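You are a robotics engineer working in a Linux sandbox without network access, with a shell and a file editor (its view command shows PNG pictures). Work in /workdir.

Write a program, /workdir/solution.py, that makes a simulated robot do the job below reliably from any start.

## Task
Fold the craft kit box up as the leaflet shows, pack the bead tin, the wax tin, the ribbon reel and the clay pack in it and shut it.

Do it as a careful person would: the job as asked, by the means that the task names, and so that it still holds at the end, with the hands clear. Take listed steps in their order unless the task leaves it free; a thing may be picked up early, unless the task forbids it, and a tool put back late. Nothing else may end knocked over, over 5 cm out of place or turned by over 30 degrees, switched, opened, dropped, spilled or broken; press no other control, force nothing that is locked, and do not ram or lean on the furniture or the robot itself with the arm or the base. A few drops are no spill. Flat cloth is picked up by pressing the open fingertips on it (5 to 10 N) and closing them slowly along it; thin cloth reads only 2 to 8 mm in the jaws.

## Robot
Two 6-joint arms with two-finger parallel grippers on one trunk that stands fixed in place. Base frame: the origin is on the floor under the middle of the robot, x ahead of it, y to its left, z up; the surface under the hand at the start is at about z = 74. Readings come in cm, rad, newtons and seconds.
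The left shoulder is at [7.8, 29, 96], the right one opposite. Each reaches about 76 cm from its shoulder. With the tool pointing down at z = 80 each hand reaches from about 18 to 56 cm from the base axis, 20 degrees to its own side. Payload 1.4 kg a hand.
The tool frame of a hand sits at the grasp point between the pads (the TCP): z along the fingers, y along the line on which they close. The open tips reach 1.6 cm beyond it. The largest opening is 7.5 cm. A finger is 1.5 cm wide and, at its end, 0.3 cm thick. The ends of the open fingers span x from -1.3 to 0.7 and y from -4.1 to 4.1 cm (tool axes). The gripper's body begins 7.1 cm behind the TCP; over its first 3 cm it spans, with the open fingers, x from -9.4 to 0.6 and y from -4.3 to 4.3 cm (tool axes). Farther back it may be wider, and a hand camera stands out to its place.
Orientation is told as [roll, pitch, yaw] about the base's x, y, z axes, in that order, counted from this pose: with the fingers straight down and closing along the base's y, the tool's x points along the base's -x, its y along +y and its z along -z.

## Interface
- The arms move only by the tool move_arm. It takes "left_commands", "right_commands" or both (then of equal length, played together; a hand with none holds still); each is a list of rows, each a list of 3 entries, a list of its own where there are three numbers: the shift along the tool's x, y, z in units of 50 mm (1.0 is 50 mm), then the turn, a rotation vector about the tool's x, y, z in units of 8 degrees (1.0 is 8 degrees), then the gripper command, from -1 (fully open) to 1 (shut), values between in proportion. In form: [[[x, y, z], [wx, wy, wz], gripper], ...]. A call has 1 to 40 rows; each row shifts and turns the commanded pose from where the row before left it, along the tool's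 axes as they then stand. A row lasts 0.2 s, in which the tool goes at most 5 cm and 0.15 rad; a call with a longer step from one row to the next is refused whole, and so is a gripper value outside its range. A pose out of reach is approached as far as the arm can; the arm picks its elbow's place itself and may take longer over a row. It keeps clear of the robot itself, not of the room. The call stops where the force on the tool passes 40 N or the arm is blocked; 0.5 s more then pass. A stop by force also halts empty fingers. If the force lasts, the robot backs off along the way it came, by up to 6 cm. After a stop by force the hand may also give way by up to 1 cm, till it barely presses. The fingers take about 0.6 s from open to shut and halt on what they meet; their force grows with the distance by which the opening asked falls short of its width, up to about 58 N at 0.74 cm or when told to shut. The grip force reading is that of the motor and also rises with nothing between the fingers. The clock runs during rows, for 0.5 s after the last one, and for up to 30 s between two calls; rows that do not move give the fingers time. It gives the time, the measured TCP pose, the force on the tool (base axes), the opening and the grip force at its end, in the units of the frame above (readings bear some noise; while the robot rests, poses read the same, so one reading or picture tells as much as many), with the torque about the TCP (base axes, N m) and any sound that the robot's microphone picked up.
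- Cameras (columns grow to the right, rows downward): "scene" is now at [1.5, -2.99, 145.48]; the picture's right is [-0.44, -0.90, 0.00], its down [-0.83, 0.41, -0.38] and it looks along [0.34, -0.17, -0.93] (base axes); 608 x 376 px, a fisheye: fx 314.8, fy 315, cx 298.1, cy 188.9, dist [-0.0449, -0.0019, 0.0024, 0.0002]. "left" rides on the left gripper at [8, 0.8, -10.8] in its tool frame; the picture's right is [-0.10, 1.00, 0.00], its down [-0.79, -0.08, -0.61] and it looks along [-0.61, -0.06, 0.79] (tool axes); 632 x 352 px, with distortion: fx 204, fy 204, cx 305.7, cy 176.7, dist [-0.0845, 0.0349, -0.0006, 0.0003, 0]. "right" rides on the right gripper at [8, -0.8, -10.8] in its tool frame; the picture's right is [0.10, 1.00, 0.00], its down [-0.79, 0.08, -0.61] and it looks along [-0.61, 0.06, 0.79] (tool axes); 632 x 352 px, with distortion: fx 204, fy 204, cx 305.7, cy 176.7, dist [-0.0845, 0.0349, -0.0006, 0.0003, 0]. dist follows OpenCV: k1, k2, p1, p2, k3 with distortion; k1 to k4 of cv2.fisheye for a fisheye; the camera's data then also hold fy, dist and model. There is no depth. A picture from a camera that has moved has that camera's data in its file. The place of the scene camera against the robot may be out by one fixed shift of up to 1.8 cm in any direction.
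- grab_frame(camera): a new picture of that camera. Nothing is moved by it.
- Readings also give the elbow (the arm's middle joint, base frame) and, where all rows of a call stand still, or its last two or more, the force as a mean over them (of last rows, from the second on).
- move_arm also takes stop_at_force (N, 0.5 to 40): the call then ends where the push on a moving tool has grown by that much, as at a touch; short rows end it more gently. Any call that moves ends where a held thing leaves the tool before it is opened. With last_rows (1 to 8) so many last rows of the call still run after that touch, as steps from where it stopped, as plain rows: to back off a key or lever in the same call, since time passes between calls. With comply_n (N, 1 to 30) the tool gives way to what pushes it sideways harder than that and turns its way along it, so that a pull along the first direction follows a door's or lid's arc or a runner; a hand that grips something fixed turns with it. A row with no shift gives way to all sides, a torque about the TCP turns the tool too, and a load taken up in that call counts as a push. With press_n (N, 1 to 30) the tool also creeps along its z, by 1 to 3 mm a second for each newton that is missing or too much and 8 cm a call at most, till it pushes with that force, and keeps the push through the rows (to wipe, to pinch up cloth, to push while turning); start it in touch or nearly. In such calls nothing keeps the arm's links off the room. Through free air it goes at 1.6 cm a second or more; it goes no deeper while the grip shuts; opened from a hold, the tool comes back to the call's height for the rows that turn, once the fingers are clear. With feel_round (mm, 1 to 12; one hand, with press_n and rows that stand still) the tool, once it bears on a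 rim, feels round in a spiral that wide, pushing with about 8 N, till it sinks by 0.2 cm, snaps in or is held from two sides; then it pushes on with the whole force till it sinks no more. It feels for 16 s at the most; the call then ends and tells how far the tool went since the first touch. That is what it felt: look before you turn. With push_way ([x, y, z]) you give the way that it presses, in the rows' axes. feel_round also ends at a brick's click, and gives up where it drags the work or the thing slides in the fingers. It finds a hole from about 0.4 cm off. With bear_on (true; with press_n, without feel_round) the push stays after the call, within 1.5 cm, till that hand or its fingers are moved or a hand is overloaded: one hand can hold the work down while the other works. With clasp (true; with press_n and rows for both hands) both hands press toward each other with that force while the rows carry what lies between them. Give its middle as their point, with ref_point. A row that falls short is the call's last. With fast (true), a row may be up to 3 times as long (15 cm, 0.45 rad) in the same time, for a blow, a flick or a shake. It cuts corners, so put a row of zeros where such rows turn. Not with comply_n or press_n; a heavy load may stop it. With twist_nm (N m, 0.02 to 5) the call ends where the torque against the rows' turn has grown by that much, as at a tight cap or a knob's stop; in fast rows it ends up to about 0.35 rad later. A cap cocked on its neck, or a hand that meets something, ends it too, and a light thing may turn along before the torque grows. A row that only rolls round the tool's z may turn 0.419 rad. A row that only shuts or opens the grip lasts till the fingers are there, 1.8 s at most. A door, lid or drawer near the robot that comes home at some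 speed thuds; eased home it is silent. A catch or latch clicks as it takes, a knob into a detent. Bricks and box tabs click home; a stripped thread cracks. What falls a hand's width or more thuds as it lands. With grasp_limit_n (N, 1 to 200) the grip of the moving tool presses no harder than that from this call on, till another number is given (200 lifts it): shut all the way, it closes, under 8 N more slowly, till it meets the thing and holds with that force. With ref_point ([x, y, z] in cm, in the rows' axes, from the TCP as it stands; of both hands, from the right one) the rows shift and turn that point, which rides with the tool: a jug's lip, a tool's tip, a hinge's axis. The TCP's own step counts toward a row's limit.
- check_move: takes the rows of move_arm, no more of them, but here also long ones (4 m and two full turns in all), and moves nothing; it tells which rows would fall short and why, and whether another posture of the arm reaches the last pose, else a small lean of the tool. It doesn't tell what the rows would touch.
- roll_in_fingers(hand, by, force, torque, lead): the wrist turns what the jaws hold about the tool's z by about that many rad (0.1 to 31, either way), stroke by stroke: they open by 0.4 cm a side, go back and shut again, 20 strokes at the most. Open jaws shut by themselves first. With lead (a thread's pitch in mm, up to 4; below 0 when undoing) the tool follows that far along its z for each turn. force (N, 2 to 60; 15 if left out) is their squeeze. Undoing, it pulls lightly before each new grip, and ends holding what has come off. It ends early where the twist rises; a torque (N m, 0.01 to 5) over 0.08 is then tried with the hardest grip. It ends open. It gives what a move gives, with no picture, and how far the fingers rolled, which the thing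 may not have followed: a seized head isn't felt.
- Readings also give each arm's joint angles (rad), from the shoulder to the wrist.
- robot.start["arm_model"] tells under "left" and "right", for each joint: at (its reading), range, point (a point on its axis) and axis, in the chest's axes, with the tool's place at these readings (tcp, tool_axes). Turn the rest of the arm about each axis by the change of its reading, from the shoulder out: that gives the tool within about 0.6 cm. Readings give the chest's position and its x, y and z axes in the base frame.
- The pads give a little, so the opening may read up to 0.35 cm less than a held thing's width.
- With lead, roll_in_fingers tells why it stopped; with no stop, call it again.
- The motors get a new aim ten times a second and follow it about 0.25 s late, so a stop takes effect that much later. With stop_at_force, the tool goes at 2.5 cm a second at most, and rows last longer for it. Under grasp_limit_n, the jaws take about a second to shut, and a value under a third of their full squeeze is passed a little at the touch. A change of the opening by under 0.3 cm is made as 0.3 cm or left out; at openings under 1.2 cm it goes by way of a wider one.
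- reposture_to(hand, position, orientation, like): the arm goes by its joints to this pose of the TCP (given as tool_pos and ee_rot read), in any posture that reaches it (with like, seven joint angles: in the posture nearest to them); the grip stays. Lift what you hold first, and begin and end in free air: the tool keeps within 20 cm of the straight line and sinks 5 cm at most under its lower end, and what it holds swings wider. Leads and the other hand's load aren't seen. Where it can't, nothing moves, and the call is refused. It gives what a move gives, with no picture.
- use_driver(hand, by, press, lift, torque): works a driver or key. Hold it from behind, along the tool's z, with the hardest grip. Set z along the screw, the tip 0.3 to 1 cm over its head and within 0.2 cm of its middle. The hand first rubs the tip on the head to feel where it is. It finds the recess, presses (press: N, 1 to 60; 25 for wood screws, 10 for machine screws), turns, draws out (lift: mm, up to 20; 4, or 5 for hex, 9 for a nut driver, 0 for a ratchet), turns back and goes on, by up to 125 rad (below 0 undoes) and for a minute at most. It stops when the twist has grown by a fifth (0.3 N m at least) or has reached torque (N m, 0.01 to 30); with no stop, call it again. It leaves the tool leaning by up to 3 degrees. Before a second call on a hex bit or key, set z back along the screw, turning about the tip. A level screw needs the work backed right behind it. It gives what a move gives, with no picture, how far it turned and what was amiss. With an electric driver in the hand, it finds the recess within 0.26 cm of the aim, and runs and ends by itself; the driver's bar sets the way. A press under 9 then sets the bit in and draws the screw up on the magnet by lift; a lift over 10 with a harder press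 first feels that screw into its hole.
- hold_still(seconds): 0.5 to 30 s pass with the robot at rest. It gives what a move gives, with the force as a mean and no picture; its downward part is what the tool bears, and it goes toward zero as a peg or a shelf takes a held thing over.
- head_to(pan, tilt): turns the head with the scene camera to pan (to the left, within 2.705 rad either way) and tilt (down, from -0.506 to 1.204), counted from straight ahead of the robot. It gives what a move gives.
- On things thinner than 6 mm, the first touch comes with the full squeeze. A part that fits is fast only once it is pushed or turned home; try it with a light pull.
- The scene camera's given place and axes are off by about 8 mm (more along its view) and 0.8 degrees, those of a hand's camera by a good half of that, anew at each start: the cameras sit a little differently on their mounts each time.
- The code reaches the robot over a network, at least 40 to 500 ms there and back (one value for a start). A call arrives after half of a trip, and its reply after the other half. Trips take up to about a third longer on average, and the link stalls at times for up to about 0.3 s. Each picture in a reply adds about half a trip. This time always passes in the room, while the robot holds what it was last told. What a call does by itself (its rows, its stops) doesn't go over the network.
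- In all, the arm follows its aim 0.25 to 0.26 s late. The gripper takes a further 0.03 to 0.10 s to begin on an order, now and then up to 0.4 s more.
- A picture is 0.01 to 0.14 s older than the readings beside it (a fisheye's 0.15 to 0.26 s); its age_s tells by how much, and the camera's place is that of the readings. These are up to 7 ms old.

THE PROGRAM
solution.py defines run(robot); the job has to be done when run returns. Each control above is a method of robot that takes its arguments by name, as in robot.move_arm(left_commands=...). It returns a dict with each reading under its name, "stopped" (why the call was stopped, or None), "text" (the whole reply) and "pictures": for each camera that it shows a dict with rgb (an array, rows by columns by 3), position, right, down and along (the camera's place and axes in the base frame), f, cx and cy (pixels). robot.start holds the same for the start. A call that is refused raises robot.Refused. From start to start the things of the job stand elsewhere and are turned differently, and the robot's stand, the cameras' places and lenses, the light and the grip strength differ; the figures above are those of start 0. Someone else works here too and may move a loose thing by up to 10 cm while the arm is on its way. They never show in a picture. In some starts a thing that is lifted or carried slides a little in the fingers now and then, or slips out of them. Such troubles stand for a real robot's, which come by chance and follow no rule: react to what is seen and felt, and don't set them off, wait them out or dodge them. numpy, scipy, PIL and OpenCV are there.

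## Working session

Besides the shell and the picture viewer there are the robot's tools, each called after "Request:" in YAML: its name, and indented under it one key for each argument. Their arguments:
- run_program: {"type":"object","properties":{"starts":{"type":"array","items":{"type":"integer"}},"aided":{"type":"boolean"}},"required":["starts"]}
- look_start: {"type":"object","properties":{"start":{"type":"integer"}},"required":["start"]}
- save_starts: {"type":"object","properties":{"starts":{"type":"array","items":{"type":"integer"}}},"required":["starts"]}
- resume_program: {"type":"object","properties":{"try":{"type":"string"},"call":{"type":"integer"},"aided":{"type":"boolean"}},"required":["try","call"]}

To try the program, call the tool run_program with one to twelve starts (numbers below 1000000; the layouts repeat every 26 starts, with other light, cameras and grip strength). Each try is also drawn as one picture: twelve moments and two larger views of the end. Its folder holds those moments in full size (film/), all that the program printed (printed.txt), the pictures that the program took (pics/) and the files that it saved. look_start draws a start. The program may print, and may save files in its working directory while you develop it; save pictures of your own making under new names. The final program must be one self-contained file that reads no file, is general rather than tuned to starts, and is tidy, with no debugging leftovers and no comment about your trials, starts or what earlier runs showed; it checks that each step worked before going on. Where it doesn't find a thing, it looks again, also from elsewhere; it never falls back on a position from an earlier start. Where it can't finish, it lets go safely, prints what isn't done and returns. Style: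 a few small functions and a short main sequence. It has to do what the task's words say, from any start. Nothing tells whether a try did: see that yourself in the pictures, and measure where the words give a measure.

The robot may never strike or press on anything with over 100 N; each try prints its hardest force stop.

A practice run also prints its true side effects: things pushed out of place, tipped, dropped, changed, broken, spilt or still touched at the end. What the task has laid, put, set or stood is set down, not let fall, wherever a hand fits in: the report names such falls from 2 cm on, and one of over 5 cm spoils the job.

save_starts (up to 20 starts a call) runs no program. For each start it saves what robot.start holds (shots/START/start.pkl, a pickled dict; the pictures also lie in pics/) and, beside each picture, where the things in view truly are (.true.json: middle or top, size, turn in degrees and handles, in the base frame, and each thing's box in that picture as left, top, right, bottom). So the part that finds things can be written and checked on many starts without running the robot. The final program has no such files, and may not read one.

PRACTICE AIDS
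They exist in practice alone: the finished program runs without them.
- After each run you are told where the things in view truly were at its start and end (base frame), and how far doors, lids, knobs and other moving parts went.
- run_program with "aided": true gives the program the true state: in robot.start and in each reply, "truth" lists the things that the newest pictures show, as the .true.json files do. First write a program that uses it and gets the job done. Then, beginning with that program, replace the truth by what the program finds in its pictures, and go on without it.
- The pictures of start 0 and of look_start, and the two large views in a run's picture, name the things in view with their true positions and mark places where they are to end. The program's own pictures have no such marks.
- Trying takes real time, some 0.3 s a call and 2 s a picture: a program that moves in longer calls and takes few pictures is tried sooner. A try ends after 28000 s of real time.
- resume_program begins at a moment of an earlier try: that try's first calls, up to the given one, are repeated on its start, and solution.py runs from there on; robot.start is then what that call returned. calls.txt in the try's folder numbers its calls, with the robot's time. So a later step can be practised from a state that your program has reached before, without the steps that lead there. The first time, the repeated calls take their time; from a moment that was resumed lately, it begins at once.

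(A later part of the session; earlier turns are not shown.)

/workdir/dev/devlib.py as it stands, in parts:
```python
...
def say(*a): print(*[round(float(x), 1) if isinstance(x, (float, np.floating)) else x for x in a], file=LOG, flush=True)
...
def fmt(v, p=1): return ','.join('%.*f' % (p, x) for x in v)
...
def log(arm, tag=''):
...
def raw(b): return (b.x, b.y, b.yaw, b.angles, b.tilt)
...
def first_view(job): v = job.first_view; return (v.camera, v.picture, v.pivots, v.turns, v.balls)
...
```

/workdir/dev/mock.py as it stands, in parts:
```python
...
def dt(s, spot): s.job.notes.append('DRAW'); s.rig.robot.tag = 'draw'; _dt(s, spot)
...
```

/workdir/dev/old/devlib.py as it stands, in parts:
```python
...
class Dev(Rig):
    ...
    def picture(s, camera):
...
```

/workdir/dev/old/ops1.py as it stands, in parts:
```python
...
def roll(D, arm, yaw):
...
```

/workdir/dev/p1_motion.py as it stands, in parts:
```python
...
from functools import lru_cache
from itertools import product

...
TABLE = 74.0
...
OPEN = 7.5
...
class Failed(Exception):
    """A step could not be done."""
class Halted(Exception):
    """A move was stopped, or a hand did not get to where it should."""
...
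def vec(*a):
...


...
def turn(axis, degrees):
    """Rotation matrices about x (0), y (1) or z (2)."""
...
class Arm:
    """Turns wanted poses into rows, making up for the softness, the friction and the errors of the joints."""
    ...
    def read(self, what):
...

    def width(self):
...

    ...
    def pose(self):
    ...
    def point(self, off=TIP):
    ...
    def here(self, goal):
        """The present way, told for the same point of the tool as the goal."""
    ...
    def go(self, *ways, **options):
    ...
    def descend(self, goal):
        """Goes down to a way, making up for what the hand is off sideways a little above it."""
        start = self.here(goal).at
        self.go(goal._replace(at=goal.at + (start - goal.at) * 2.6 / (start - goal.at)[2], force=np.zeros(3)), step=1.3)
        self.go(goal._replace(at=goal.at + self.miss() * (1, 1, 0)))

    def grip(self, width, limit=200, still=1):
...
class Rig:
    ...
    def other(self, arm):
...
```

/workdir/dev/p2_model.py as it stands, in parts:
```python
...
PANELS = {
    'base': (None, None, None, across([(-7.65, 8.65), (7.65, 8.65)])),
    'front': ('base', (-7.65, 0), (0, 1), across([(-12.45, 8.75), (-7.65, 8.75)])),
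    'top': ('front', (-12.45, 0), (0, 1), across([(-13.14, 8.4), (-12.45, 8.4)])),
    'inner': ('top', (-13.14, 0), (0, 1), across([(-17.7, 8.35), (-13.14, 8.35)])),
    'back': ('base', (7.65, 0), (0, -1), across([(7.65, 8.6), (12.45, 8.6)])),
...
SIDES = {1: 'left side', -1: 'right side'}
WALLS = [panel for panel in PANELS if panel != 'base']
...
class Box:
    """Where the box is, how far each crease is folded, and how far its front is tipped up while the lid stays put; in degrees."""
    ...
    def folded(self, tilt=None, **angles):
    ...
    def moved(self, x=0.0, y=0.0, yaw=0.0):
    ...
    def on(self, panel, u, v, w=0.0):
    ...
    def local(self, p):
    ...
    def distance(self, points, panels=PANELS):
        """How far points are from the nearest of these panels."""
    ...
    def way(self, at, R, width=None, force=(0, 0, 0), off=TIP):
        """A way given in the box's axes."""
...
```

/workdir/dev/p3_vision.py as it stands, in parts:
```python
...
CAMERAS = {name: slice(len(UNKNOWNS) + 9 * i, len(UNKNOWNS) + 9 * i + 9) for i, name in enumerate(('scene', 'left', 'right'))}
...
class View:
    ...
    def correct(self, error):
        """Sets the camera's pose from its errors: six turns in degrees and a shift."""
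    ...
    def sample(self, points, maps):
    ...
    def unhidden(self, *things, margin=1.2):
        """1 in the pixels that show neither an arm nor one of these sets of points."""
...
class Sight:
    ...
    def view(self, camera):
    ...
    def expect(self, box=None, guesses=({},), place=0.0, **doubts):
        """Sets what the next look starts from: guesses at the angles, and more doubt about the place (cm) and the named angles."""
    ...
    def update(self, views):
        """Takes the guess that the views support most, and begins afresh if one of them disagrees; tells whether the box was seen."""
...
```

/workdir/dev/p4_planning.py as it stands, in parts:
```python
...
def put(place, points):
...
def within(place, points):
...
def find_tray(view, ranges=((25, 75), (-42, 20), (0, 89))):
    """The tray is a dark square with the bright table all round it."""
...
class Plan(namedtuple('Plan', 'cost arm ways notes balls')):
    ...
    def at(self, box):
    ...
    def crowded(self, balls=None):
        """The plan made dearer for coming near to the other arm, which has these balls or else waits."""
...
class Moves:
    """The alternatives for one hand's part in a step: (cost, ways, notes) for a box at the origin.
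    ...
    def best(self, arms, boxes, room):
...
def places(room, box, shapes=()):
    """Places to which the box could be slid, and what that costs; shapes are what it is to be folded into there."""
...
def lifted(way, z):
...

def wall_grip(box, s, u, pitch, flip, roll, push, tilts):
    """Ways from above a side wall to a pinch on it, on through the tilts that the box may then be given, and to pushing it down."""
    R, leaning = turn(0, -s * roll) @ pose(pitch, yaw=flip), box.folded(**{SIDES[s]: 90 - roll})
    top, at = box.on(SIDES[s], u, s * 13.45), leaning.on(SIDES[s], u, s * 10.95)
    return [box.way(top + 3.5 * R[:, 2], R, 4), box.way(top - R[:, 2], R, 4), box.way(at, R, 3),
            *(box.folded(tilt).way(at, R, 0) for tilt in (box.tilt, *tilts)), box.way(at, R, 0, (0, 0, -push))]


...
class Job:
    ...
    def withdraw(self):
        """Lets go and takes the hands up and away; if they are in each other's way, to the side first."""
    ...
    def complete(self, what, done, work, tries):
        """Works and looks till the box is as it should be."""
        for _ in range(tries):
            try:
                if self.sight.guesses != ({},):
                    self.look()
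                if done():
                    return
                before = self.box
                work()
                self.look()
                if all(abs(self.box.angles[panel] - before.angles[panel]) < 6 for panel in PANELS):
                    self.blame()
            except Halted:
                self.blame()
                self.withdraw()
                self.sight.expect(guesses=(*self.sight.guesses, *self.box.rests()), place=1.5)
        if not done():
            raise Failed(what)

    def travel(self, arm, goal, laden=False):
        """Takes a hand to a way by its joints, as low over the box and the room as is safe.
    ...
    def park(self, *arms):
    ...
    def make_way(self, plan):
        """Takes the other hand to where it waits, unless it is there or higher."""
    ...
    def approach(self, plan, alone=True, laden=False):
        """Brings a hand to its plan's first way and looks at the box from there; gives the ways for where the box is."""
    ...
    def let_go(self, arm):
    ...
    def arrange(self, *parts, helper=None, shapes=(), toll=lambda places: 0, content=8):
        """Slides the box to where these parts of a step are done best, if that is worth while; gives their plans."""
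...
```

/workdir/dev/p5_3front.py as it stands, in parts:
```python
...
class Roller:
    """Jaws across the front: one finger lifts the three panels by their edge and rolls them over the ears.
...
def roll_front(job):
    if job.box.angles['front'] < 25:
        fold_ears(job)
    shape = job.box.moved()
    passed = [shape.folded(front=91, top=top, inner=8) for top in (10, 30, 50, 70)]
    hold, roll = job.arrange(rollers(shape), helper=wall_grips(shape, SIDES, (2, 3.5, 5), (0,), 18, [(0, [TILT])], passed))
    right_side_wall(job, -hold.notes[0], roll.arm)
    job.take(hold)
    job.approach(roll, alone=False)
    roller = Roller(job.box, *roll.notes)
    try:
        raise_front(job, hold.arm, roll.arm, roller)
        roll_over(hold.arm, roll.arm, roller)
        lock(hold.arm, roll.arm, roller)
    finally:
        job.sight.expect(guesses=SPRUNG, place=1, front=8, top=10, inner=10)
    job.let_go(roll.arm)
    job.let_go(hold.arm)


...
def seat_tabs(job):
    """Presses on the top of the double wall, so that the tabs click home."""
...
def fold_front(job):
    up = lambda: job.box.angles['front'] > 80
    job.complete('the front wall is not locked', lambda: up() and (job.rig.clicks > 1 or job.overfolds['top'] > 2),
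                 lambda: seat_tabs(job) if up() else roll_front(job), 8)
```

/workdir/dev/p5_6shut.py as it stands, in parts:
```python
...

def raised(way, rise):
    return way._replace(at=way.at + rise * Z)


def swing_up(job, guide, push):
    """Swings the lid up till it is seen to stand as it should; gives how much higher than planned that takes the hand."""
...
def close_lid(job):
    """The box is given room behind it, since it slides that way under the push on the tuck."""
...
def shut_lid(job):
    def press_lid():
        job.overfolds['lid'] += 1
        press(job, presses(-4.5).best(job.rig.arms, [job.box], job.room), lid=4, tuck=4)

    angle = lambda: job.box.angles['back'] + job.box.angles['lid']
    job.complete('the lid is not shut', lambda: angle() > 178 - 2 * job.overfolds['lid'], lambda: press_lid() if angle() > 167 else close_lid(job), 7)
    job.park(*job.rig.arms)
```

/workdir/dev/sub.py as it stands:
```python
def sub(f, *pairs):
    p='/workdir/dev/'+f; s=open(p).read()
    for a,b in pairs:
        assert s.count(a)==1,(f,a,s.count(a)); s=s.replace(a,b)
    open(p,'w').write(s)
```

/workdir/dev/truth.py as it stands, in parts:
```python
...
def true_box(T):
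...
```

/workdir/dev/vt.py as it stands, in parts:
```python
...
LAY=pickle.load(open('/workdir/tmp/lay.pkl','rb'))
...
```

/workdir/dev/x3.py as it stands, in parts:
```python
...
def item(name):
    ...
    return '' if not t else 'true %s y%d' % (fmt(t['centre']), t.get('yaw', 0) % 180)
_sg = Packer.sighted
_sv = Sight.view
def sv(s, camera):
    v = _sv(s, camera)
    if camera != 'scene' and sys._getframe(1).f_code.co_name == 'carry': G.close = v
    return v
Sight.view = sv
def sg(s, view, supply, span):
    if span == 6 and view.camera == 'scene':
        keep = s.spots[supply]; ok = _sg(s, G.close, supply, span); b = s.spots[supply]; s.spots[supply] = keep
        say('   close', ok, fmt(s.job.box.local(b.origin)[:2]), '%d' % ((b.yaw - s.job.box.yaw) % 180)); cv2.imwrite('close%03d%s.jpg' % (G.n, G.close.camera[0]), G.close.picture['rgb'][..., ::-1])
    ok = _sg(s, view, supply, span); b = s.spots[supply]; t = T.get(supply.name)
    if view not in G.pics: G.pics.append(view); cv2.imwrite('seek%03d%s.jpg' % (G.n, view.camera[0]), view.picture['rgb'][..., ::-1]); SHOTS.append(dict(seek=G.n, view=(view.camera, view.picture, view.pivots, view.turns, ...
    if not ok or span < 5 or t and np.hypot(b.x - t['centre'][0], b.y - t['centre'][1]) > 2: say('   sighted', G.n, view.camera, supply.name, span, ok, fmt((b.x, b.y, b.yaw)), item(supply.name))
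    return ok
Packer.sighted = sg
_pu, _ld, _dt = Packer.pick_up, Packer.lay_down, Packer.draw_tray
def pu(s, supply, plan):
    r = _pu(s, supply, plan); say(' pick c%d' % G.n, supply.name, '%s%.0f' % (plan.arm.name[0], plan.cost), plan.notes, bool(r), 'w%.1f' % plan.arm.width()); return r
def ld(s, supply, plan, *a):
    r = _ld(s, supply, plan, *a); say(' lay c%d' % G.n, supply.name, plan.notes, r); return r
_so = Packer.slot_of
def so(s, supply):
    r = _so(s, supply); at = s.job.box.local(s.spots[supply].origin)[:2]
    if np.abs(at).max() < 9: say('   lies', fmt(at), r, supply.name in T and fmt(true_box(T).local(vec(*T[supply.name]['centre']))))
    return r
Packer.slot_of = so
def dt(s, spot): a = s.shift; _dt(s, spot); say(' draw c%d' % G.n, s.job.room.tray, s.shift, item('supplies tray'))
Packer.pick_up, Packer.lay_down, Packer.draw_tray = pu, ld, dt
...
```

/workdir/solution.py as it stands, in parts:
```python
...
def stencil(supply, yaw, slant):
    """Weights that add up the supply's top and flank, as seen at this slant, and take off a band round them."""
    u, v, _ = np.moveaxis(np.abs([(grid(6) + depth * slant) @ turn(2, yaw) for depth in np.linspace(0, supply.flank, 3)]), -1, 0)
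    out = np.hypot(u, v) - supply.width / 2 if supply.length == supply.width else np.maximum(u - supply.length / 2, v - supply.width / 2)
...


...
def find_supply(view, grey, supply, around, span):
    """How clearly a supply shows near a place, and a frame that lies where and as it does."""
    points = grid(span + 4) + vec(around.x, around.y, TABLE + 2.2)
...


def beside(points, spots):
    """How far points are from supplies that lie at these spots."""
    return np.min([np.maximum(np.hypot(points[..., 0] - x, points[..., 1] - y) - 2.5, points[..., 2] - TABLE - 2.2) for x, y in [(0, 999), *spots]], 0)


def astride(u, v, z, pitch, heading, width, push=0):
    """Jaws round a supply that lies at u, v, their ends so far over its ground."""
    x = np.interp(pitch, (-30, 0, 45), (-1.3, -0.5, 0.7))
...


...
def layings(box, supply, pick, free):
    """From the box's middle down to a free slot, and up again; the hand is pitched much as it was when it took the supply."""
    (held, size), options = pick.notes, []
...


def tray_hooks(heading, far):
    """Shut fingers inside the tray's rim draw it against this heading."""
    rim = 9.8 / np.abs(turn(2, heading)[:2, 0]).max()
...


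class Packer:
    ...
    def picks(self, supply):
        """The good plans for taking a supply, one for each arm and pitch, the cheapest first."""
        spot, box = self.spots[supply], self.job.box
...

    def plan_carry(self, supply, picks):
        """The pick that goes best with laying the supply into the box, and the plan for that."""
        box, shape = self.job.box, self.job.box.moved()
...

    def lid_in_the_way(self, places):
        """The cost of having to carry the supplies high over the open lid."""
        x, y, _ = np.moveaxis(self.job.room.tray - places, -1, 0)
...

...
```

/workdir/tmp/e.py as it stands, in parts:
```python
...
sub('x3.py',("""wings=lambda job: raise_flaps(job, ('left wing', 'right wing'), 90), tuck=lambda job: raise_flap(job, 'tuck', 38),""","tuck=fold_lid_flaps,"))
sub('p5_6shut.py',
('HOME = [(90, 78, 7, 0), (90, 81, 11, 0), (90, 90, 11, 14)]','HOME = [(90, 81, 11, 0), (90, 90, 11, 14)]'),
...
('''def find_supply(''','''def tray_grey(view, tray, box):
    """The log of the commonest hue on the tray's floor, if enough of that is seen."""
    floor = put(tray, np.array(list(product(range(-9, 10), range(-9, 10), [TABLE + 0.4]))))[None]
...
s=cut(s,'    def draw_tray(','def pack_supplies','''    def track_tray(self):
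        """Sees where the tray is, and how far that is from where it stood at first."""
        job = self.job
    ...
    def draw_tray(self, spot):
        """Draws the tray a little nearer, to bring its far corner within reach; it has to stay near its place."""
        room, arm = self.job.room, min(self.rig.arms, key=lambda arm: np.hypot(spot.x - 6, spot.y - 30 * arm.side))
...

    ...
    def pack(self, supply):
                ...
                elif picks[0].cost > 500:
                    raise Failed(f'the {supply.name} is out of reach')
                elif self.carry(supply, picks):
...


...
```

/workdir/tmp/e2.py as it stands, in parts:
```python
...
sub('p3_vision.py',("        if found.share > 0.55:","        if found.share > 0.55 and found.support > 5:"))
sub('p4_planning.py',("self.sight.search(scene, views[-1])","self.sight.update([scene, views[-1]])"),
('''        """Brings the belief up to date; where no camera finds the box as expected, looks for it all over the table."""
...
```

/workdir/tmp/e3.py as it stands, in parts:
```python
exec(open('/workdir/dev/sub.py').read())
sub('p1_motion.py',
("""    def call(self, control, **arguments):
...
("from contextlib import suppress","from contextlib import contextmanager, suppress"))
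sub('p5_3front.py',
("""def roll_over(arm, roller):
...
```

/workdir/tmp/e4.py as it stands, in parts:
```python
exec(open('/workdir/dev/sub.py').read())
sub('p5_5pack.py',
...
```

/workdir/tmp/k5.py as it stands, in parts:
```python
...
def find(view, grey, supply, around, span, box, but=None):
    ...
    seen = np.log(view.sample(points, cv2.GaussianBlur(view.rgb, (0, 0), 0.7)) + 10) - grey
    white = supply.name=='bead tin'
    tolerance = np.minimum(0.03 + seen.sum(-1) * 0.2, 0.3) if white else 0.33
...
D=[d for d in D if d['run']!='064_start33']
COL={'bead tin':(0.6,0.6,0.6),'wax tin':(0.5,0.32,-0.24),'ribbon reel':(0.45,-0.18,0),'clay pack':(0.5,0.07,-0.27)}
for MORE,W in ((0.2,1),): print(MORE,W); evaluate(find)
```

```bash
cd /workdir/dev; cat > p5_5pack.py <<'E'


# ---------------------------------------------------------------- packing

# A supply's colour beside the tray's grey (logs of red, green and blue), how far down its flank has that colour,
# its length and width, and the grip that it bears.
Supply = namedtuple('Supply', 'name colour flank length width grip')
SUPPLIES = [Supply('bead tin', (0.6, 0.6, 0.6), 0, 4.8, 4.8, 12), Supply('wax tin', (0.5, 0.32, -0.24), 1.6, 4.2, 4.2, 12),
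            Supply('ribbon reel', (0.45, -0.18, 0), 0, 4.6, 4.6, 10), Supply('clay pack', (0.5, 0.07, -0.27), 1.6, 5.6, 3.8, 5)]
SLOTS = [(3.7, 3.25), (3.7, -3.25), (-2.0, 3.25), (-2.0, -3.25)]
CELL, DRAW = 0.2, 4.0


def grid(half):
    return np.dstack(np.meshgrid(*[np.arange(-half, half + CELL / 2, CELL)] * 2, 0)[:3])


def stencil(supply, yaw, slant):
    """Weights that add up the supply's top and flank, as seen at this slant, and take off a band round them."""
    u, v, _ = np.moveaxis(np.abs([(grid(6) + depth * slant) @ turn(2, yaw) for depth in np.linspace(0, supply.flank, 3)]), -1, 0)
    out = np.hypot(u, v) - supply.width / 2 if supply.length == supply.width else np.maximum(u - supply.length / 2, v - supply.width / 2)
    inside, band = out.min(0) < -0.1, np.abs(out.min(0) - 0.5) < 0.5
    return (inside / inside.sum() - band / band.sum()).astype(np.float32)


def tray_grey(view, tray, box):
    """The log of the commonest hue on the tray's floor, if enough of that is seen."""
    floor = put(tray, np.array(list(product(range(-9, 10), range(-9, 10), [TABLE + 0.4]))))[None]
    colours = np.log(view.sample(floor, view.rgb)[view.sample(floor, view.unhidden(box.rim())) > 0.9] + 10)
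    alike = np.linalg.norm(np.diff(colours)[:, None] - np.diff(colours), axis=-1) < 0.08
    return np.median(colours[alike[alike.sum(1).argmax()]], 0) if len(colours) > 80 else None


def likeness(colours, grey, supply):
    """How near colours are to a supply's hue, or to what glaring light makes of it; a white one has to be bright."""
    shades = np.log(colours + 10) - grey
    plain, glaring = shades - supply.colour, shades - np.minimum(np.add(supply.colour, 0.2), np.log(258) - grey)
    off = np.minimum(np.linalg.norm(np.diff(plain), axis=-1), np.hypot(np.linalg.norm(np.diff(glaring), axis=-1), glaring.mean(-1)))
    tolerance = 0.33 if np.ptp(supply.colour) else np.minimum(0.03 + shades.sum(-1) / 5, 0.3)
    return np.clip(tolerance - off, 0, 0.22).astype(np.float32)


def find_supply(view, grey, supply, around, span, hiding):
    """How clearly a supply shows near a place, and a frame that lies where and as it does."""
    points, far = grid(span + 4) + vec(around.x, around.y, TABLE + 2.2), np.linalg.norm(grid(span + 4), axis=-1) / span
    like = likeness(view.sample(points, cv2.GaussianBlur(view.rgb, (0, 0), 0.7)), grey, supply)
    for operation, size in ((cv2.MORPH_CLOSE, 9), (cv2.MORPH_TOPHAT, 37)):
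        like = cv2.morphologyEx(like, operation, cv2.getStructuringElement(cv2.MORPH_ELLIPSE, (size, size)))
    like *= view.sample(points, view.unhidden(*hiding, margin=-0.3))
    yaws = range(0, 180 if supply.length > supply.width else 1, 10)
    slant = np.clip((around.origin - view.eye) / (view.eye[2] - TABLE - 1.3), -1.3, 1.3) * (1, 1, 0)
    scores = np.array([cv2.filter2D(like, -1, stencil(supply, yaw, slant)) for yaw in yaws]) * (far < 1) * (1 - 0.15 * far)
    turned, *cell = np.unravel_index(scores.argmax(), scores.shape)
    return scores.max(), Box(*points[tuple(cell)][:2], yaws[turned])


def beside(points, spots):
    """How far points are from supplies that lie at these spots."""
    return np.min([np.maximum(np.hypot(points[..., 0] - spot.x, points[..., 1] - spot.y) - 2.5, points[..., 2] - TABLE - 2.2)
                   for spot in [Box(0, 999, 0), *spots]], 0)


def in_the_way(supply, spot, free):
    """How far a supply in the box reaches under the tuck or a wing, or into a free slot."""
    size = vec(supply.length, supply.width, 0)
    depth, breadth, _ = np.abs(turn(2, spot.yaw * (supply.length > supply.width))) @ size / 2
    return max(depth - spot.x - 5.75, breadth + abs(spot.y) - 7.3, *(4.5 - np.hypot(spot.x - u, spot.y - v) for u, v in free))


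def astride(u, v, z, pitch, heading, width, push=0):
    """Jaws round a supply that lies at u, v, their ends so far over its ground."""
    x = np.interp(pitch, (-30, 0, 45), (-1.3, -0.5, 0.7))
    low = max((corner - x) * np.sin(np.radians(pitch)) for corner in (-1.3, 0.7))
    return Box(0, 0, 0).way(vec(u, v, z + low + 0.35), pose(pitch, heading=heading), width, (0, 0, -push), vec(x, 0, 1.6))


def pickings(supply, avoid, gap):
    """From a place with a good view down to a supply, with jaws that are open by this gap beyond it, and up again."""
    options, oblong = [], supply.length > supply.width
    for heading, (pitch, short) in product(range(0, 360, 15), [*product((-25, -12, 0, 10, 20, 30, 38, 45), [0]), *[(45, 1)] * oblong]):
        askew, endwise = oblong * abs((heading + 45) % 90 - 45), oblong and 45 < heading % 180 < 135
        if askew + short <= 15 * (not endwise):
            back, size = -turn(2, heading)[:2, 0], supply.length if endwise else supply.width
            ways = [astride(*max(pitch - 20, 0) / 4 * back, 8 + max(pitch, 0) / 10, min(pitch, 32), heading, OPEN)]
            ways += [astride(*(short + z * max(pitch, 0) / 130) * back, z, pitch, heading, min(size + gap + askew / 15, OPEN), push)
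                     for z, push in ((4, 0), (0, 2), (4, 0))]
            options.append((abs(pitch - 10) / 4 + askew + 12 * endwise + 15 * short, ways, (pitch, size)))
    return Moves(options, avoid, tray=False)


def layings(box, supply, pick, free, taken):
    """From the box's middle down to a free slot, and up again; the hand is pitched much as it was when it took the supply."""
    (held, size), options = pick.notes, []
    headings = [a for a in range(0, 360, 15) if supply.length == supply.width or abs((a + 45) % 90 - 45) <= 15]
    for slot, heading, pitch in product(free, headings, held + np.arange(-24, 17, 8)):
        steps = (0.4, 4.2, 0, 0), (1, 3.6, 0, 0), (1, 0, 0, 1.5), (1, 0, size + 1, 0), (1, 8, size + 1, 0)
        askew = (supply.length > supply.width) * (heading % 90 > 0)
        depth = supply.length if (heading % 180 in (0, 15, 165)) == (size == supply.width) else supply.width
        front = slot[0] < 0
        cost = abs(pitch - held) ** 2 / 30 + 8 * askew + 5 * ((supply.width > 4.5) == front) + (3 + 12 * front) * (depth > 5)
        options.append((cost, [astride(*share * vec(*slot), z, pitch, heading, width, push) for share, z, width, push in steps],
                        (*slot, 90 * (depth == supply.width))))
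    return Moves(options, lambda balls: np.minimum(box.distance(balls, WALLS), beside(balls, taken)), sides=(pick.arm.side,))


def tray_hooks(heading, far):
    """Shut fingers inside the tray's rim draw it against this heading."""
    rim = 9.8 / np.abs(turn(2, heading)[:2, 0]).max()
    steps = (2, 9, 0, 0), (2, 0, 0, 3), (0, 0, 1.5, 3), (-far, 0, 3, 3), (1 - far, 1, 0, 0), (1 - far, 6, 0, 0)
    return Moves([(pitch / 4, [astride(*(inside - rim) * turn(2, heading)[:2, 0], z, pitch, heading, 0)._replace(force=turn(2, heading) @ vec(-pull, 0, -push))
                               for inside, z, pull, push in steps], None) for pitch in (15, 25, 35)], tray=False)


class Packer:
    """Takes the supplies into the box one by one; the spots of those that are packed are kept in the box's axes."""

    def __init__(self, job):
        self.job, self.rig, self.greys, self.tries = job, job.rig, {}, Counter()
        self.loose, self.packed, self.shift = dict.fromkeys(SUPPLIES, Box(*job.room.tray)), {}, np.zeros(3)

    def spot(self, supply):
        box, inner = self.job.box, self.packed.get(supply)
        return Box(*box.world((inner.x, inner.y, 0))[:2], box.yaw + inner.yaw) if inner else self.loose[supply]

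    def note(self, supply, spot, packed):
        """Files a supply as packed or as loose."""
        (self.loose if packed else self.packed).pop(supply, None)
        (self.packed if packed else self.loose)[supply] = spot

    def sighted(self, view, supply, span):
        """Looks for a supply round where it was, within this span if it is loose; tells whether it is there."""
        box, loose = self.job.box, supply in self.loose
        if (grey := tray_grey(view, self.job.room.tray, box)) is not None:
            self.greys[view.camera] = grey
        if (grey := self.greys.get(view.camera, self.greys.get('scene'))) is None:
            return False
        walls = [box.world([box.on(panel, *corner) for corner in PANELS[panel][3]]) for panel in WALLS]
        score, spot = find_supply(view, grey, supply, self.spot(supply), span if loose else 4.5, walls * loose)
        if score > 0.075:
            u, v, _ = box.local(spot.origin)
            packed = max(abs(u), abs(v)) < 7
            self.note(supply, Box(u, v, spot.yaw - box.yaw) if packed else spot, packed)
        return score > 0.075

    def seek(self):
        """Sees where the box and the supplies are; one that has been missed is looked for farther afield."""
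        self.job.park(*self.rig.arms)
        self.job.sight.expect(place=0.5)
        self.job.sight.update([scene := self.job.sight.view('scene')])
        for supply in SUPPLIES:
            self.sighted(scene, supply, min(12 + 7 * self.tries['look', supply], 33))

    def slots(self):
        """The slots of the packed supplies, and those that are free."""
        order = min(permutations(SLOTS), key=lambda order: sum((spot.x - u) ** 2 + (spot.y - v) ** 2 for spot, (u, v) in zip(self.packed.values(), order)))
        return dict(zip(self.packed, order)), order[len(self.packed):]

    def picks(self, supply):
        """The good plans for taking a supply, one for each arm and pitch, the cheapest first."""
        spot, box = self.spot(supply), self.job.box
        others = [self.spot(other) for other in SUPPLIES if other is not supply]
        world = lambda balls: spot.world(balls - TABLE * Z)
        moves = pickings(supply, lambda balls: np.minimum(box.distance(world(balls), WALLS), beside(world(balls), others)), OPEN if supply in self.loose else 2)
        plans = sorted((plan.crowded() for arm in self.rig.arms for plan in moves.plans(arm, [spot], self.job.room, 40)), key=lambda plan: plan.cost)
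        return [plan for i, plan in enumerate(plans)
                if plan.cost < plans[0].cost + 20 and not any(other.arm is plan.arm and other.notes == plan.notes for other in plans[:i])]

    def plan_carry(self, supply, picks):
        """The pick that goes best with laying the supply into the box, and the plan for that."""
        box, shape = self.job.box, self.job.box.moved()
        lays = [layings(shape, supply, pick, self.slots()[1], self.packed.values()) for pick in picks]
        costs = [pick.cost + min(lay.best([pick.arm], [box], self.job.room).cost, 30 + max(20 - pick.notes[0], 0)) for pick, lay in zip(picks, lays)]
        spread = shape.folded(front=0, back=0, **dict.fromkeys(SIDES.values(), 0))
        return picks[np.argmin(costs)], *self.job.arrange(lays[np.argmin(costs)], shapes=[spread], toll=self.lid_in_the_way, content=20)

    def lid_in_the_way(self, places):
        """The cost of having to carry the supplies high over the open lid."""
        x, y, _ = np.moveaxis(self.job.room.tray - places, -1, 0)
        return np.interp(np.cos(np.arctan2(y, x) - np.radians(places[..., 2])), (0.4, 0.7), (0, 28))

    def track_tray(self):
        """Sees where the tray is, and how far that is from where it stood at first."""
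        job = self.job
        views = job.first_view.correct(job.sight.errors[CAMERAS['scene']]), job.sight.view('scene')
        start, now = (find_tray(view, job.room.tray[:, None] + np.outer((7.5, 7.5, 18), (-1, 1))) for view in views)
        if start is not None and now is not None:
            job.room.tray, self.shift = now, (now - start) * (1, 1, 0)

    def draw_tray(self, spot):
        """Draws the tray a little nearer, to bring its far corner within reach; it has to stay near its place."""
        room, arm = self.job.room, min(self.rig.arms, key=lambda arm: np.hypot(spot.x - 6, spot.y - 30 * arm.side))
        heading = np.degrees(np.arctan2(spot.y - 30 * arm.side, spot.x - 6))
        self.track_tray()
        away, aside, _ = self.shift @ turn(2, heading)
        far = away + np.sqrt(max(DRAW ** 2 - aside ** 2, 0))
        self.tries['draw'] += 1 if far > 0.6 else 4
        if far > 0.6:
            plan = tray_hooks(heading - room.tray[2], far + 0.4 * (self.tries['draw'] - 1)).best([arm], [Box(*room.tray)], room)
            self.job.travel(arm, plan.at(Box(*room.tray))[0]._replace(width=OPEN))
            if (tray := find_tray(self.job.sight.view(arm.name), room.tray[:, None] + np.outer((3, 3, 9), (-1, 1)))) is not None:
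                room.tray = tray
            arm.go(*plan.at(Box(*room.tray)), step=0.8)
            room.tray, self.shift = (place - far * turn(2, heading)[:, 0] for place in (room.tray, self.shift))

    def pick_up(self, supply, plan):
        """Looks from close by and takes a supply; gives the ways that led to it, or None if it lies elsewhere."""
        arm, before = plan.arm, self.spot(supply)
        self.job.make_way(plan)
        self.job.travel(arm, plan.at(before)[0])
        if not self.sighted(self.job.sight.view(arm.name), supply, 11):
            arm.failures.append(arm.q)
            self.tries['look', supply] += 1
            if self.tries['look', supply] % 3:
                raise Halted(f'the {supply.name} is not seen')
        spot = self.spot(supply)
        turned = (supply.length > supply.width) * ((spot.yaw - before.yaw + 90) % 180 - 90)
        if abs(turned) > 30 or np.linalg.norm(spot.origin - before.origin) > 3:
            return None
        _, *ways = plan.at(Box(spot.x, spot.y, before.yaw + turned))
        arm.go(ways[0], step=1.3)
        if arm.descend(ways[1]) > 1.2 or not self.holds(arm, supply, plan.notes[1]):
            self.job.let_go(arm)
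            raise Halted(f'the {supply.name} is missed')
        return ways

    def holds(self, arm, supply, size):
        arm.grip(0, supply.grip, still=4)
        return abs(arm.width() - size) < 0.8

    def release(self, arm, supply, spot):
        """Opens just enough, rises, and looks at what is left in the box."""
        opened = arm.way._replace(width=arm.width() + 1, force=np.zeros(3))
        arm.go(opened, step=9, still=2)
        self.note(supply, spot, True)
        arm.go(lifted(opened, 8.5), step=1.5)
        self.sighted(self.job.sight.view(arm.name), supply, 0)

    def lay_down(self, supply, plan, size, source):
        """Sets a supply down in its slot; if it cannot get there, it is put back."""
        arm = plan.arm
        for attempt in range(3):
            with suppress(Halted):
                arm.go(lifted(source[2]._replace(width=0) if attempt == 0 else arm.way, 4), step=1.3)
                _, over, down, *_ = self.job.approach(plan, laden=True)
                arm.go(over, step=1.3)
                if arm.descend(down) < 1 + 0.5 * attempt and arm.width() > size - 0.8:
                    return self.release(arm, supply, Box(*plan.notes))
            if not self.holds(arm, supply, size):
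                self.note(supply, Box(*arm.point()[:2], 0), False)
                self.tries['look', supply] += 3
                raise Halted(f'the {supply.name} has slipped')
        self.job.travel(arm, source[0]._replace(width=0), laden=True)
        arm.go(source[1]._replace(width=0), source[1], source[2])

    def fetch(self, supply):
        for _ in range(3):
            spot, picks = self.spot(supply), self.picks(supply)
            far = np.hypot(spot.x - 6, abs(spot.y) - 30) > 61 and np.abs(within(self.job.room.tray, spot.origin)).max() < 10
            if picks[0].cost > 35 and far and self.tries['draw'] < 4:
                return self.draw_tray(spot)
            if picks[0].cost > 500:
                raise Failed(f'the {supply.name} is out of reach')
            pick, lay = self.plan_carry(supply, picks)
            if source := self.pick_up(supply, pick):
                return self.lay_down(supply, lay, pick.notes[1], source)

    def astray(self):
        """A packed supply that is in the way and within reach; each try at moving it makes a little more pass."""
        excess = {supply: in_the_way(supply, spot, self.slots()[1]) - 0.06 * self.tries['nudge', supply] ** 2 for supply, spot in self.packed.items()}
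        return next((supply for supply in sorted(excess, key=excess.get, reverse=True) if excess[supply] > 0 and self.picks(supply)[0].cost < 90), None)

    def nudge(self, supply):
        """Takes a packed supply again and moves it to its slot, so low that it pushes its neighbours along."""
        slot, spot, plan = self.slots()[0][supply], self.packed[supply], self.picks(supply)[0]
        arm, shift = plan.arm, self.job.box.R @ vec(slot[0] - spot.x, slot[1] - spot.y, 0)
        self.tries['nudge', supply] += 1
        if self.pick_up(supply, plan):
            goal = arm.point() + shift
            for _ in range(2):
                there = arm.way._replace(at=arm.way.at + (goal - arm.point()) * (1, 1, 0), force=np.zeros(3))
                arm.go(lifted(arm.way, there.at[2] - TABLE + 0.9), raised(there, 0.9), there, step=0.6)
            self.release(arm, supply, Box(*slot, spot.yaw))


def pack_supplies(job):
    packer = Packer(job)
    for _ in range(30):
        try:
            packer.seek()
            if supply := packer.astray():
                packer.nudge(supply)
            elif packer.loose:
                packer.fetch(min(packer.loose, key=lambda supply: packer.picks(supply)[0].cost - 4 * (supply.length - supply.width)))
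            else:
                break
        except Halted:
            job.withdraw()
    if packer.loose:
        raise Failed(f"the {' and the '.join(supply.name for supply in packer.loose)} could not be packed")
    job.room.heap = 0.5
E
python3 - <<'E'
exec(open('/workdir/dev/sub.py').read())
sub('p1_motion.py',("from itertools import product","from itertools import permutations, product"),
('''        """Goes down to a way, making up for what the hand is off sideways a little above it."""
        start = self.here(goal).at
        self.go(goal._replace(at=goal.at + (start - goal.at) * 2.6 / (start - goal.at)[2], force=np.zeros(3)), step=1.3)
        self.go(goal._replace(at=goal.at + self.miss() * (1, 1, 0)))
''','''        """Goes down to a way, making up for what the hand is off a little above it; tells how far over the way it has stopped."""
        slope = self.here(goal).at - goal.at
        above = lambda height, miss: goal._replace(at=goal.at + slope * height / slope[2] + miss, force=np.zeros(3))
        self.go(above(2.6, 0), step=1.3)
        miss = self.miss()
        self.go(above(1.9, miss), above(1, miss), goal._replace(at=goal.at + miss), step=0.6)
        return (self.point(goal.off) - goal.at)[2]
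'''))
sub('p4_planning.py',("        if not done():\n            raise Failed(what)","        if self.sight.guesses != ({},) or not done():\n            raise Failed(what)"),
('''def wall_grip(box''','''def raised(way, rise):
    return way._replace(at=way.at + rise * Z)


def wall_grip(box'''))
sub('p5_6shut.py',('''def raised(way, rise):
    return way._replace(at=way.at + rise * Z)


''',''),
("lambda: angle() > 178 - 2 * job.overfolds['lid'], lambda: press_lid() if angle() > 167 else close_lid(job), 7)","lambda: angle() > (176.5 if job.overfolds['lid'] else 178),\n                 lambda: press_lid() if angle() > 167 else close_lid(job), 7)"))
sub('p5_3front.py',('''    up = lambda: job.box.angles['front'] > 80
    job.complete('the front wall is not locked', lambda: up() and (job.rig.clicks > 1 or job.overfolds['top'] > 2),
                 lambda: seat_tabs(job) if up() else roll_front(job), 8)''','''    """If the press brings no clicks, the tabs stand beside their slots, and the inner wall is rolled again."""
    up = lambda: job.box.angles['front'] > 80
    job.complete('the front wall is not locked', lambda: up() and job.rig.clicks > 1,
                 lambda: seat_tabs(job) if up() and not job.overfolds['top'] else roll_front(job), 10)'''),
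("""    roller = Roller(job.box, *roll.notes)
""","""    roller, job.overfolds['top'] = Roller(job.box, *roll.notes), 0
"""))
E
cat mock.py; cat ../tmp/whole.txt; grep -n "descend" p*.py
```

```text
# dry run without the simulator: python3 dev/mock.py "<python statements using job>" starts...
exec(open('/workdir/dev/vt.py').read())
import traceback, os
SEED = int(os.environ.get('SEED', 0)); NOISE = SEED > 0
class Fake:
    class Refused(Exception): pass
    def __init__(s, st):
        s.start = start(st); s.r = {k: v for k, v in s.start.items() if k != 'pictures'}; s.calls = s.rows = 0; s.least = 9; s.worst = {}
        s.pose = {n: (vec(*s.r[n + '_tool_pos']), Rotation.from_euler('xyz', s.r[n + '_ee_rot']).as_matrix() @ DOWN) for n in ('left', 'right')}
    def out(s):
        for n, (p, R) in s.pose.items(): s.r[n + '_tool_pos'], s.r[n + '_ee_rot'] = p, Rotation.from_matrix(R @ DOWN).as_euler('xyz')
        s.calls += 1; s.r['time_s'] += .9; return dict(s.r)
    def note(s, k, v, *more):
        if v < s.worst.get(k, (99,))[0]: s.worst[k] = (round(float(v), 2), s.tag, *more)
    def move_arm(s, left_commands=None, right_commands=None, **o):
        assert not (left_commands and right_commands) or len(left_commands) == len(right_commands)
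        for i in range(len(left_commands or right_commands)):
            for n, rows in (('left', left_commands), ('right', right_commands)):
                if not rows: continue
                assert 1 <= len(rows) <= 40
                d, w, g = rows[i]; assert np.linalg.norm(d) <= 1 and np.linalg.norm(w) * np.radians(8) <= .15 and -1 <= g <= 1
                p, R = s.pose[n]; s.pose[n] = p + R @ vec(*d) * 5, R @ Rotation.from_rotvec(vec(*w) * np.radians(8)).as_matrix()
                s.r['text'] = ''; s.r[n + '_gripper_width'] = max((1 - g) / 2 * OPEN, s.thick)
                if g == 1 and s.tag == 'lay': s.zs.append((s.pose[n][0] + s.pose[n][1] @ TIP)[2])
                s.note('slack', slack(inverse(1 if n == 'left' else -1, *s.pose[n])))
            balls = [arm_balls(sd, inverse(sd, *s.pose[n]), s.r[n + '_gripper_width']) for n, sd in (('left', 1), ('right', -1))]
            s.note('apart', apart(*balls)); c = np.array([s.room.clearance(b, False) - RADII for b in balls]); i = np.unravel_index(c.argmin(), c.shape); s.note('room', c.min(), i[1], np.array(balls)[i].round())
            s.rows += 1; s.r['time_s'] += .2
        return s.out()
    thick = .3; tag = ''
    def reposture_to(s, hand, position, orientation): s.pose[hand] = vec(*position), Rotation.from_euler('xyz', orientation).as_matrix() @ DOWN; return s.out()
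    def head_to(s, **k): return s.out()
    def hold_still(s, **k): return s.out()
def mock_look(s, *arms, scene=True):
    s.looks += len(arms or s.busy()) + scene; g = s.sight.guesses[0 if len(s.sight.guesses) in (2, 4) and 'tilt' not in s.sight.guesses[0] and 'inner' not in s.sight.guesses[0] and not any('ear' in k for k in s.sight.guesses[0]) else -1]; g = {**g, 'tilt': 0, 'back': g['tilt']} if g.get('tilt') else g; s.sight.guesses = ({},)
    s.sight.box = s.box.folded(**{k: np.float64(min(a, s.box.angles[k] + 55) if k in FLAPS and 'lid' not in g else min(a, 88) if k in EARS else a) for k, a in g.items()})
Arm.miss = lambda s: np.zeros(3)
Job.look = mock_look
_sl, _ar = Job.slide, Job.arrange
def sl(s, plan, goal): s.notes.append('>%s%.0f(%d,%d,%d)' % (plan.arm.name[0], plan.cost, goal.x, goal.y, goal.yaw)); s.rig.robot.tag = 'slide'; _sl(s, plan, goal); s.sight.box = s.box.changed(dict(zip(('x', 'y', 'yaw'), NOISE * s.rng.normal(0, (.7, .7, 1.5)))))
def ar(s, *a, **k):
    t = time.time(); n = sys._getframe(1).f_code.co_name; p = _ar(s, *a, **k); s.rig.robot.tag = n; s.slow = max(s.slow, time.time() - t)
    s.notes.append('+'.join('%s%.0f' % (x.arm.name[0], x.cost) for x in p)); return p
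Job.slide, Job.arrange = sl, ar
def mock_sighted(s, view, supply, span):
    if span == 6: return True
    t = LAY[s.job.st][supply.name]; d = s.job.room.tray - s.job.tray0; s.spots[supply] = Box(t['centre'][0] + d[0], t['centre'][1] + d[1], t['yaw'] % 180 * (supply.length > supply.width)); return True
Packer.sighted = mock_sighted
Sight.view = lambda s, c: None
find_tray = lambda *a: None
Packer.track_tray = lambda s: None
_pu, _ld = Packer.pick_up, Packer.lay_down
def pu(s, supply, plan): s.rig.robot.thick = plan.notes[1]; s.rig.robot.tag = 'pick'; s.job.notes.append('%s:%s%.0f/%d' % (supply.name[0], plan.arm.name[0], plan.cost, plan.notes[0])); return _pu(s, supply, plan)
def ld(s, *a): s.rig.robot.tag = 'lay'; s.rig.robot.zs = []; r = _ld(s, *a); z = np.array(s.rig.robot.zs); s.job.notes.append('hi%d/%d^%.0f' % ((z > 79.5).sum(), len(z), z.max() - 74)); s.rig.robot.thick = .3; return r
Packer.pick_up, Packer.lay_down = pu, ld
_dt = Packer.draw_tray
def dt(s, spot): s.job.notes.append('DRAW'); s.rig.robot.tag = 'draw'; _dt(s, spot)
Packer.draw_tray = dt
DONE = dict(front=90, top=80, inner=100, **{k: 88 for k in [*EARS, *SIDES.values()]})
OPENBOX = {**DONE, 'back': 32, 'left wing': 92, 'right wing': 92, 'tuck': 48}
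_st = seat_tabs
def seat_tabs(job): _st(job); job.rig.clicks = 2
def mock(st, **angles):
    T = LAY[st]; f = Fake(st); job = Job(f); job.notes, job.looks, job.slow = [], 0, 0
    job.sight.box = true_box(T).folded(**angles); t = T['supplies tray']; l = [v for k, v in T.items() if 'leaflet' in k or 'stand' in k]
    job.rng = np.random.default_rng(SEED * 100 + st)
    f.room = job.room = Room(vec(*t['centre'][:2], t['yaw'] % 90) + NOISE * job.rng.normal(0, (.8, .8, 1)), LEAF[st] + NOISE * job.rng.normal(0, (1.5, 1.5, 2)), TAB[st])
    for arm in job.rig.arms: arm.go(Way(vec(29, 28 * arm.side, TABLE + 24), DOWN, TIP, OPEN, np.zeros(3)), step=3)
    f.worst = {}; job.st, job.tray0 = st, job.room.tray.copy(); return job
TAB = pickle.load(open('/workdir/tmp/tab.pkl', 'rb'))
LEAF = pickle.load(open('/workdir/tmp/leaf.pkl', 'rb'))
if __name__ == '__main__' and len(sys.argv) > 1:
    for st in map(int, sys.argv[2:] or range(26)):
        job = mock(st); f = job.rig.robot; t = time.time(); b = job.box
        try: exec(sys.argv[1])
        except Failed as e: job.notes.append('FAILED %s' % e)
        print(st, '(%d,%d,%d)' % (b.x, b.y, b.yaw), *job.notes, '| c%d t%d p%d cpu%d/%d' % (f.calls, f.r['time_s'], job.looks, time.time() - t, job.slow), *['%s%s' % (k, v) for k, v in f.worst.items() if v[0] < {'slack': .02, 'apart': 1.5, 'room': -2}[k]], flush=True)
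raise_flaps(job, SIDES.values(), 86); job.notes.append('|'); fold_ears(job); job.notes.append('|'); fold_front(job); job.notes.append('|'); crease_back(job); job.notes.append('|'); fold_lid_flaps(job); job.notes.append('|'); set_down(job); job.notes.append('|'); pack_supplies(job); job.notes.append('|'); shut_lid(job)
p1_motion.py:224:    def descend(self, goal):
p5_5pack.py:221:        if arm.descend(ways[1]) > 1.2 or not self.holds(arm, supply, plan.notes[1]):
p5_5pack.py:246:                if arm.descend(down) < 1 + 0.5 * attempt and arm.width() > size - 0.8:
```

```bash
cd /workdir/dev; python3 - <<'E'
exec(open('/workdir/dev/sub.py').read())
sub('p5_5pack.py',("arm.descend(ways[1]) > 1.2","arm.descend(ways[1]) > 1.4"))
sub('mock.py',('''    if span == 6: return True
    t = LAY[s.job.st][supply.name]; d = s.job.room.tray - s.job.tray0; s.spots[supply] = Box(''','''    if supply in s.packed:
        if span == 0 and NOISE: b = s.packed[supply]; s.packed[supply] = Box(*(vec(b.x, b.y) + s.job.rng.normal(0, 0.4 if s.tries['nudge', supply] else 0.9, 2)), b.yaw)
        return True
    t = LAY[s.job.st][supply.name]; d = s.job.room.tray - s.job.tray0; s.loose[supply] = Box('''),
("Sight.view = lambda s, c: None","Sight.view = lambda s, c: None\nSight.update = lambda s, v: True\n_de = Arm.descend\nArm.descend = lambda s, g: _de(s, g) * 0\n_nu = Packer.nudge\ndef nu(s, x): s.job.notes.append('NUDGE'); _nu(s, x); s.rig.robot.thick = .3\nPacker.nudge = nu"))
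s=open('x3.py').read()
a,b=s.index('_sg = Packer.sighted'),s.index('def dt(s, spot)')
s=s[:a]+'''_sg = Packer.sighted
def local(name): return fmt(true_box(T).local(vec(*T[name]['centre']))) if name in T else ''
def sg(s, view, supply, span):
    was = supply in s.packed; ok = _sg(s, view, supply, span); b = s.spot(supply); t = T.get(supply.name)
    if view not in G.pics: G.pics.append(view); cv2.imwrite('seek%03d%s.jpg' % (G.n, view.camera[0]), view.picture['rgb'][..., ::-1]); SHOTS.append(dict(seek=G.n, view=(view.camera, view.picture, view.pivots, view.turns, view.balls), errors=s.job.sight.errors, T=dict(T), tray=s.job.room.tray, box=raw(s.job.box)))
    if supply in s.packed:
        p = s.packed[supply]; key = local(supply.name); old = G.lies.get(supply.name)
        if span == 0: say('   close', ok, fmt((p.x, p.y))); G.lies.pop(supply.name, None)
        elif view.camera == 'scene' and (old is None or not ok or np.hypot(p.x - old[0], p.y - old[1]) > 0.6): say('   lies', supply.name[:4], ok, fmt((p.x, p.y)), key); G.lies[supply.name] = p.x, p.y
    elif not ok or t and np.hypot(b.x - t['centre'][0], b.y - t['centre'][1]) > 2.2: say('   sighted', G.n, view.camera, supply.name, span, ok, fmt((b.x, b.y, b.yaw)), item(supply.name))
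    return ok
G.lies = {}
Packer.sighted = sg
_pu, _ld, _dt, _nu, _de = Packer.pick_up, Packer.lay_down, Packer.draw_tray, Packer.nudge, Arm.descend
def de(s, goal):
    r = _de(s, goal); G.desc = 'dz%.1f F%.0f' % (r, s.read('ft_force')[2]); return r
Arm.descend = de
def pu(s, supply, plan):
    r = G.desc = None
    try: r = _pu(s, supply, plan); return r
    finally: say(' pick c%d' % G.n, supply.name, '%s%.0f' % (plan.arm.name[0], plan.cost), fmt(plan.notes), bool(r), 'w%.1f' % plan.arm.width(), G.desc)
def ld(s, supply, plan, *a):
    R = plan.ways[2].R
    try: _ld(s, supply, plan, *a)
    finally: say(' lay c%d' % G.n, supply.name, '%s%.0f' % (plan.arm.name[0], plan.cost), fmt(plan.notes[:2], 2), 'h%.0f' % np.degrees(np.arctan2(-R[1, 0], -R[0, 0])), supply in s.packed, G.desc)
def nu(s, supply): say(' NUDGE c%d' % G.n, supply.name); _nu(s, supply)
Packer.nudge = nu
'''+s[b:]
open('x3.py','w').write(s)
E
cd ..; SEED=1 python3 dev/mock.py "job.sight.box=job.box.folded(**OPENBOX); pack_supplies(job)" 9 15 21 24; grep -n "HALTED" dev/devlib.py | head -2
```

```text
9 (35,16,2) r4 c:r2/20 hi9/34^9 l0 b:l1/10 hi7/29^8 l0 w:l0/10 hi7/29^8 l2 r:l5/30 hi18/33^12 | c54 t121 p4 cpu7/0
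15 (39,17,29) l0 b:l7/38 hi9/46^9 r0 w:r5/30 hi6/26^9 l5 r:l7/38 hi9/39^9 DRAW r30 c:r27/45 hi19/34^9 | c57 t140 p4 cpu5/0
21 (42,20,38) r15 c:r7/38 hi7/26^9 l0 w:l5/30 hi13/27^11 NUDGE w:l0/10 l0 b:l5/30 hi8/32^9 >l0(34,12,68) r0 r:r9/38 hi13/29^9 | c69 t158 p7 cpu6/0
24 (40,20,-15) l8 c:l17/30 hi7/40^9 l0 b:l5/30 hi15/30^11 l0 w:l3/10 hi7/38^8 l0 r:l12/38 hi19/34^12 | c54 t128 p4 cpu6/0
70:    import sys; say('   HALTED c%d' % G.n, str(sys.exc_info()[1])[:20]); _withdraw(s)
```

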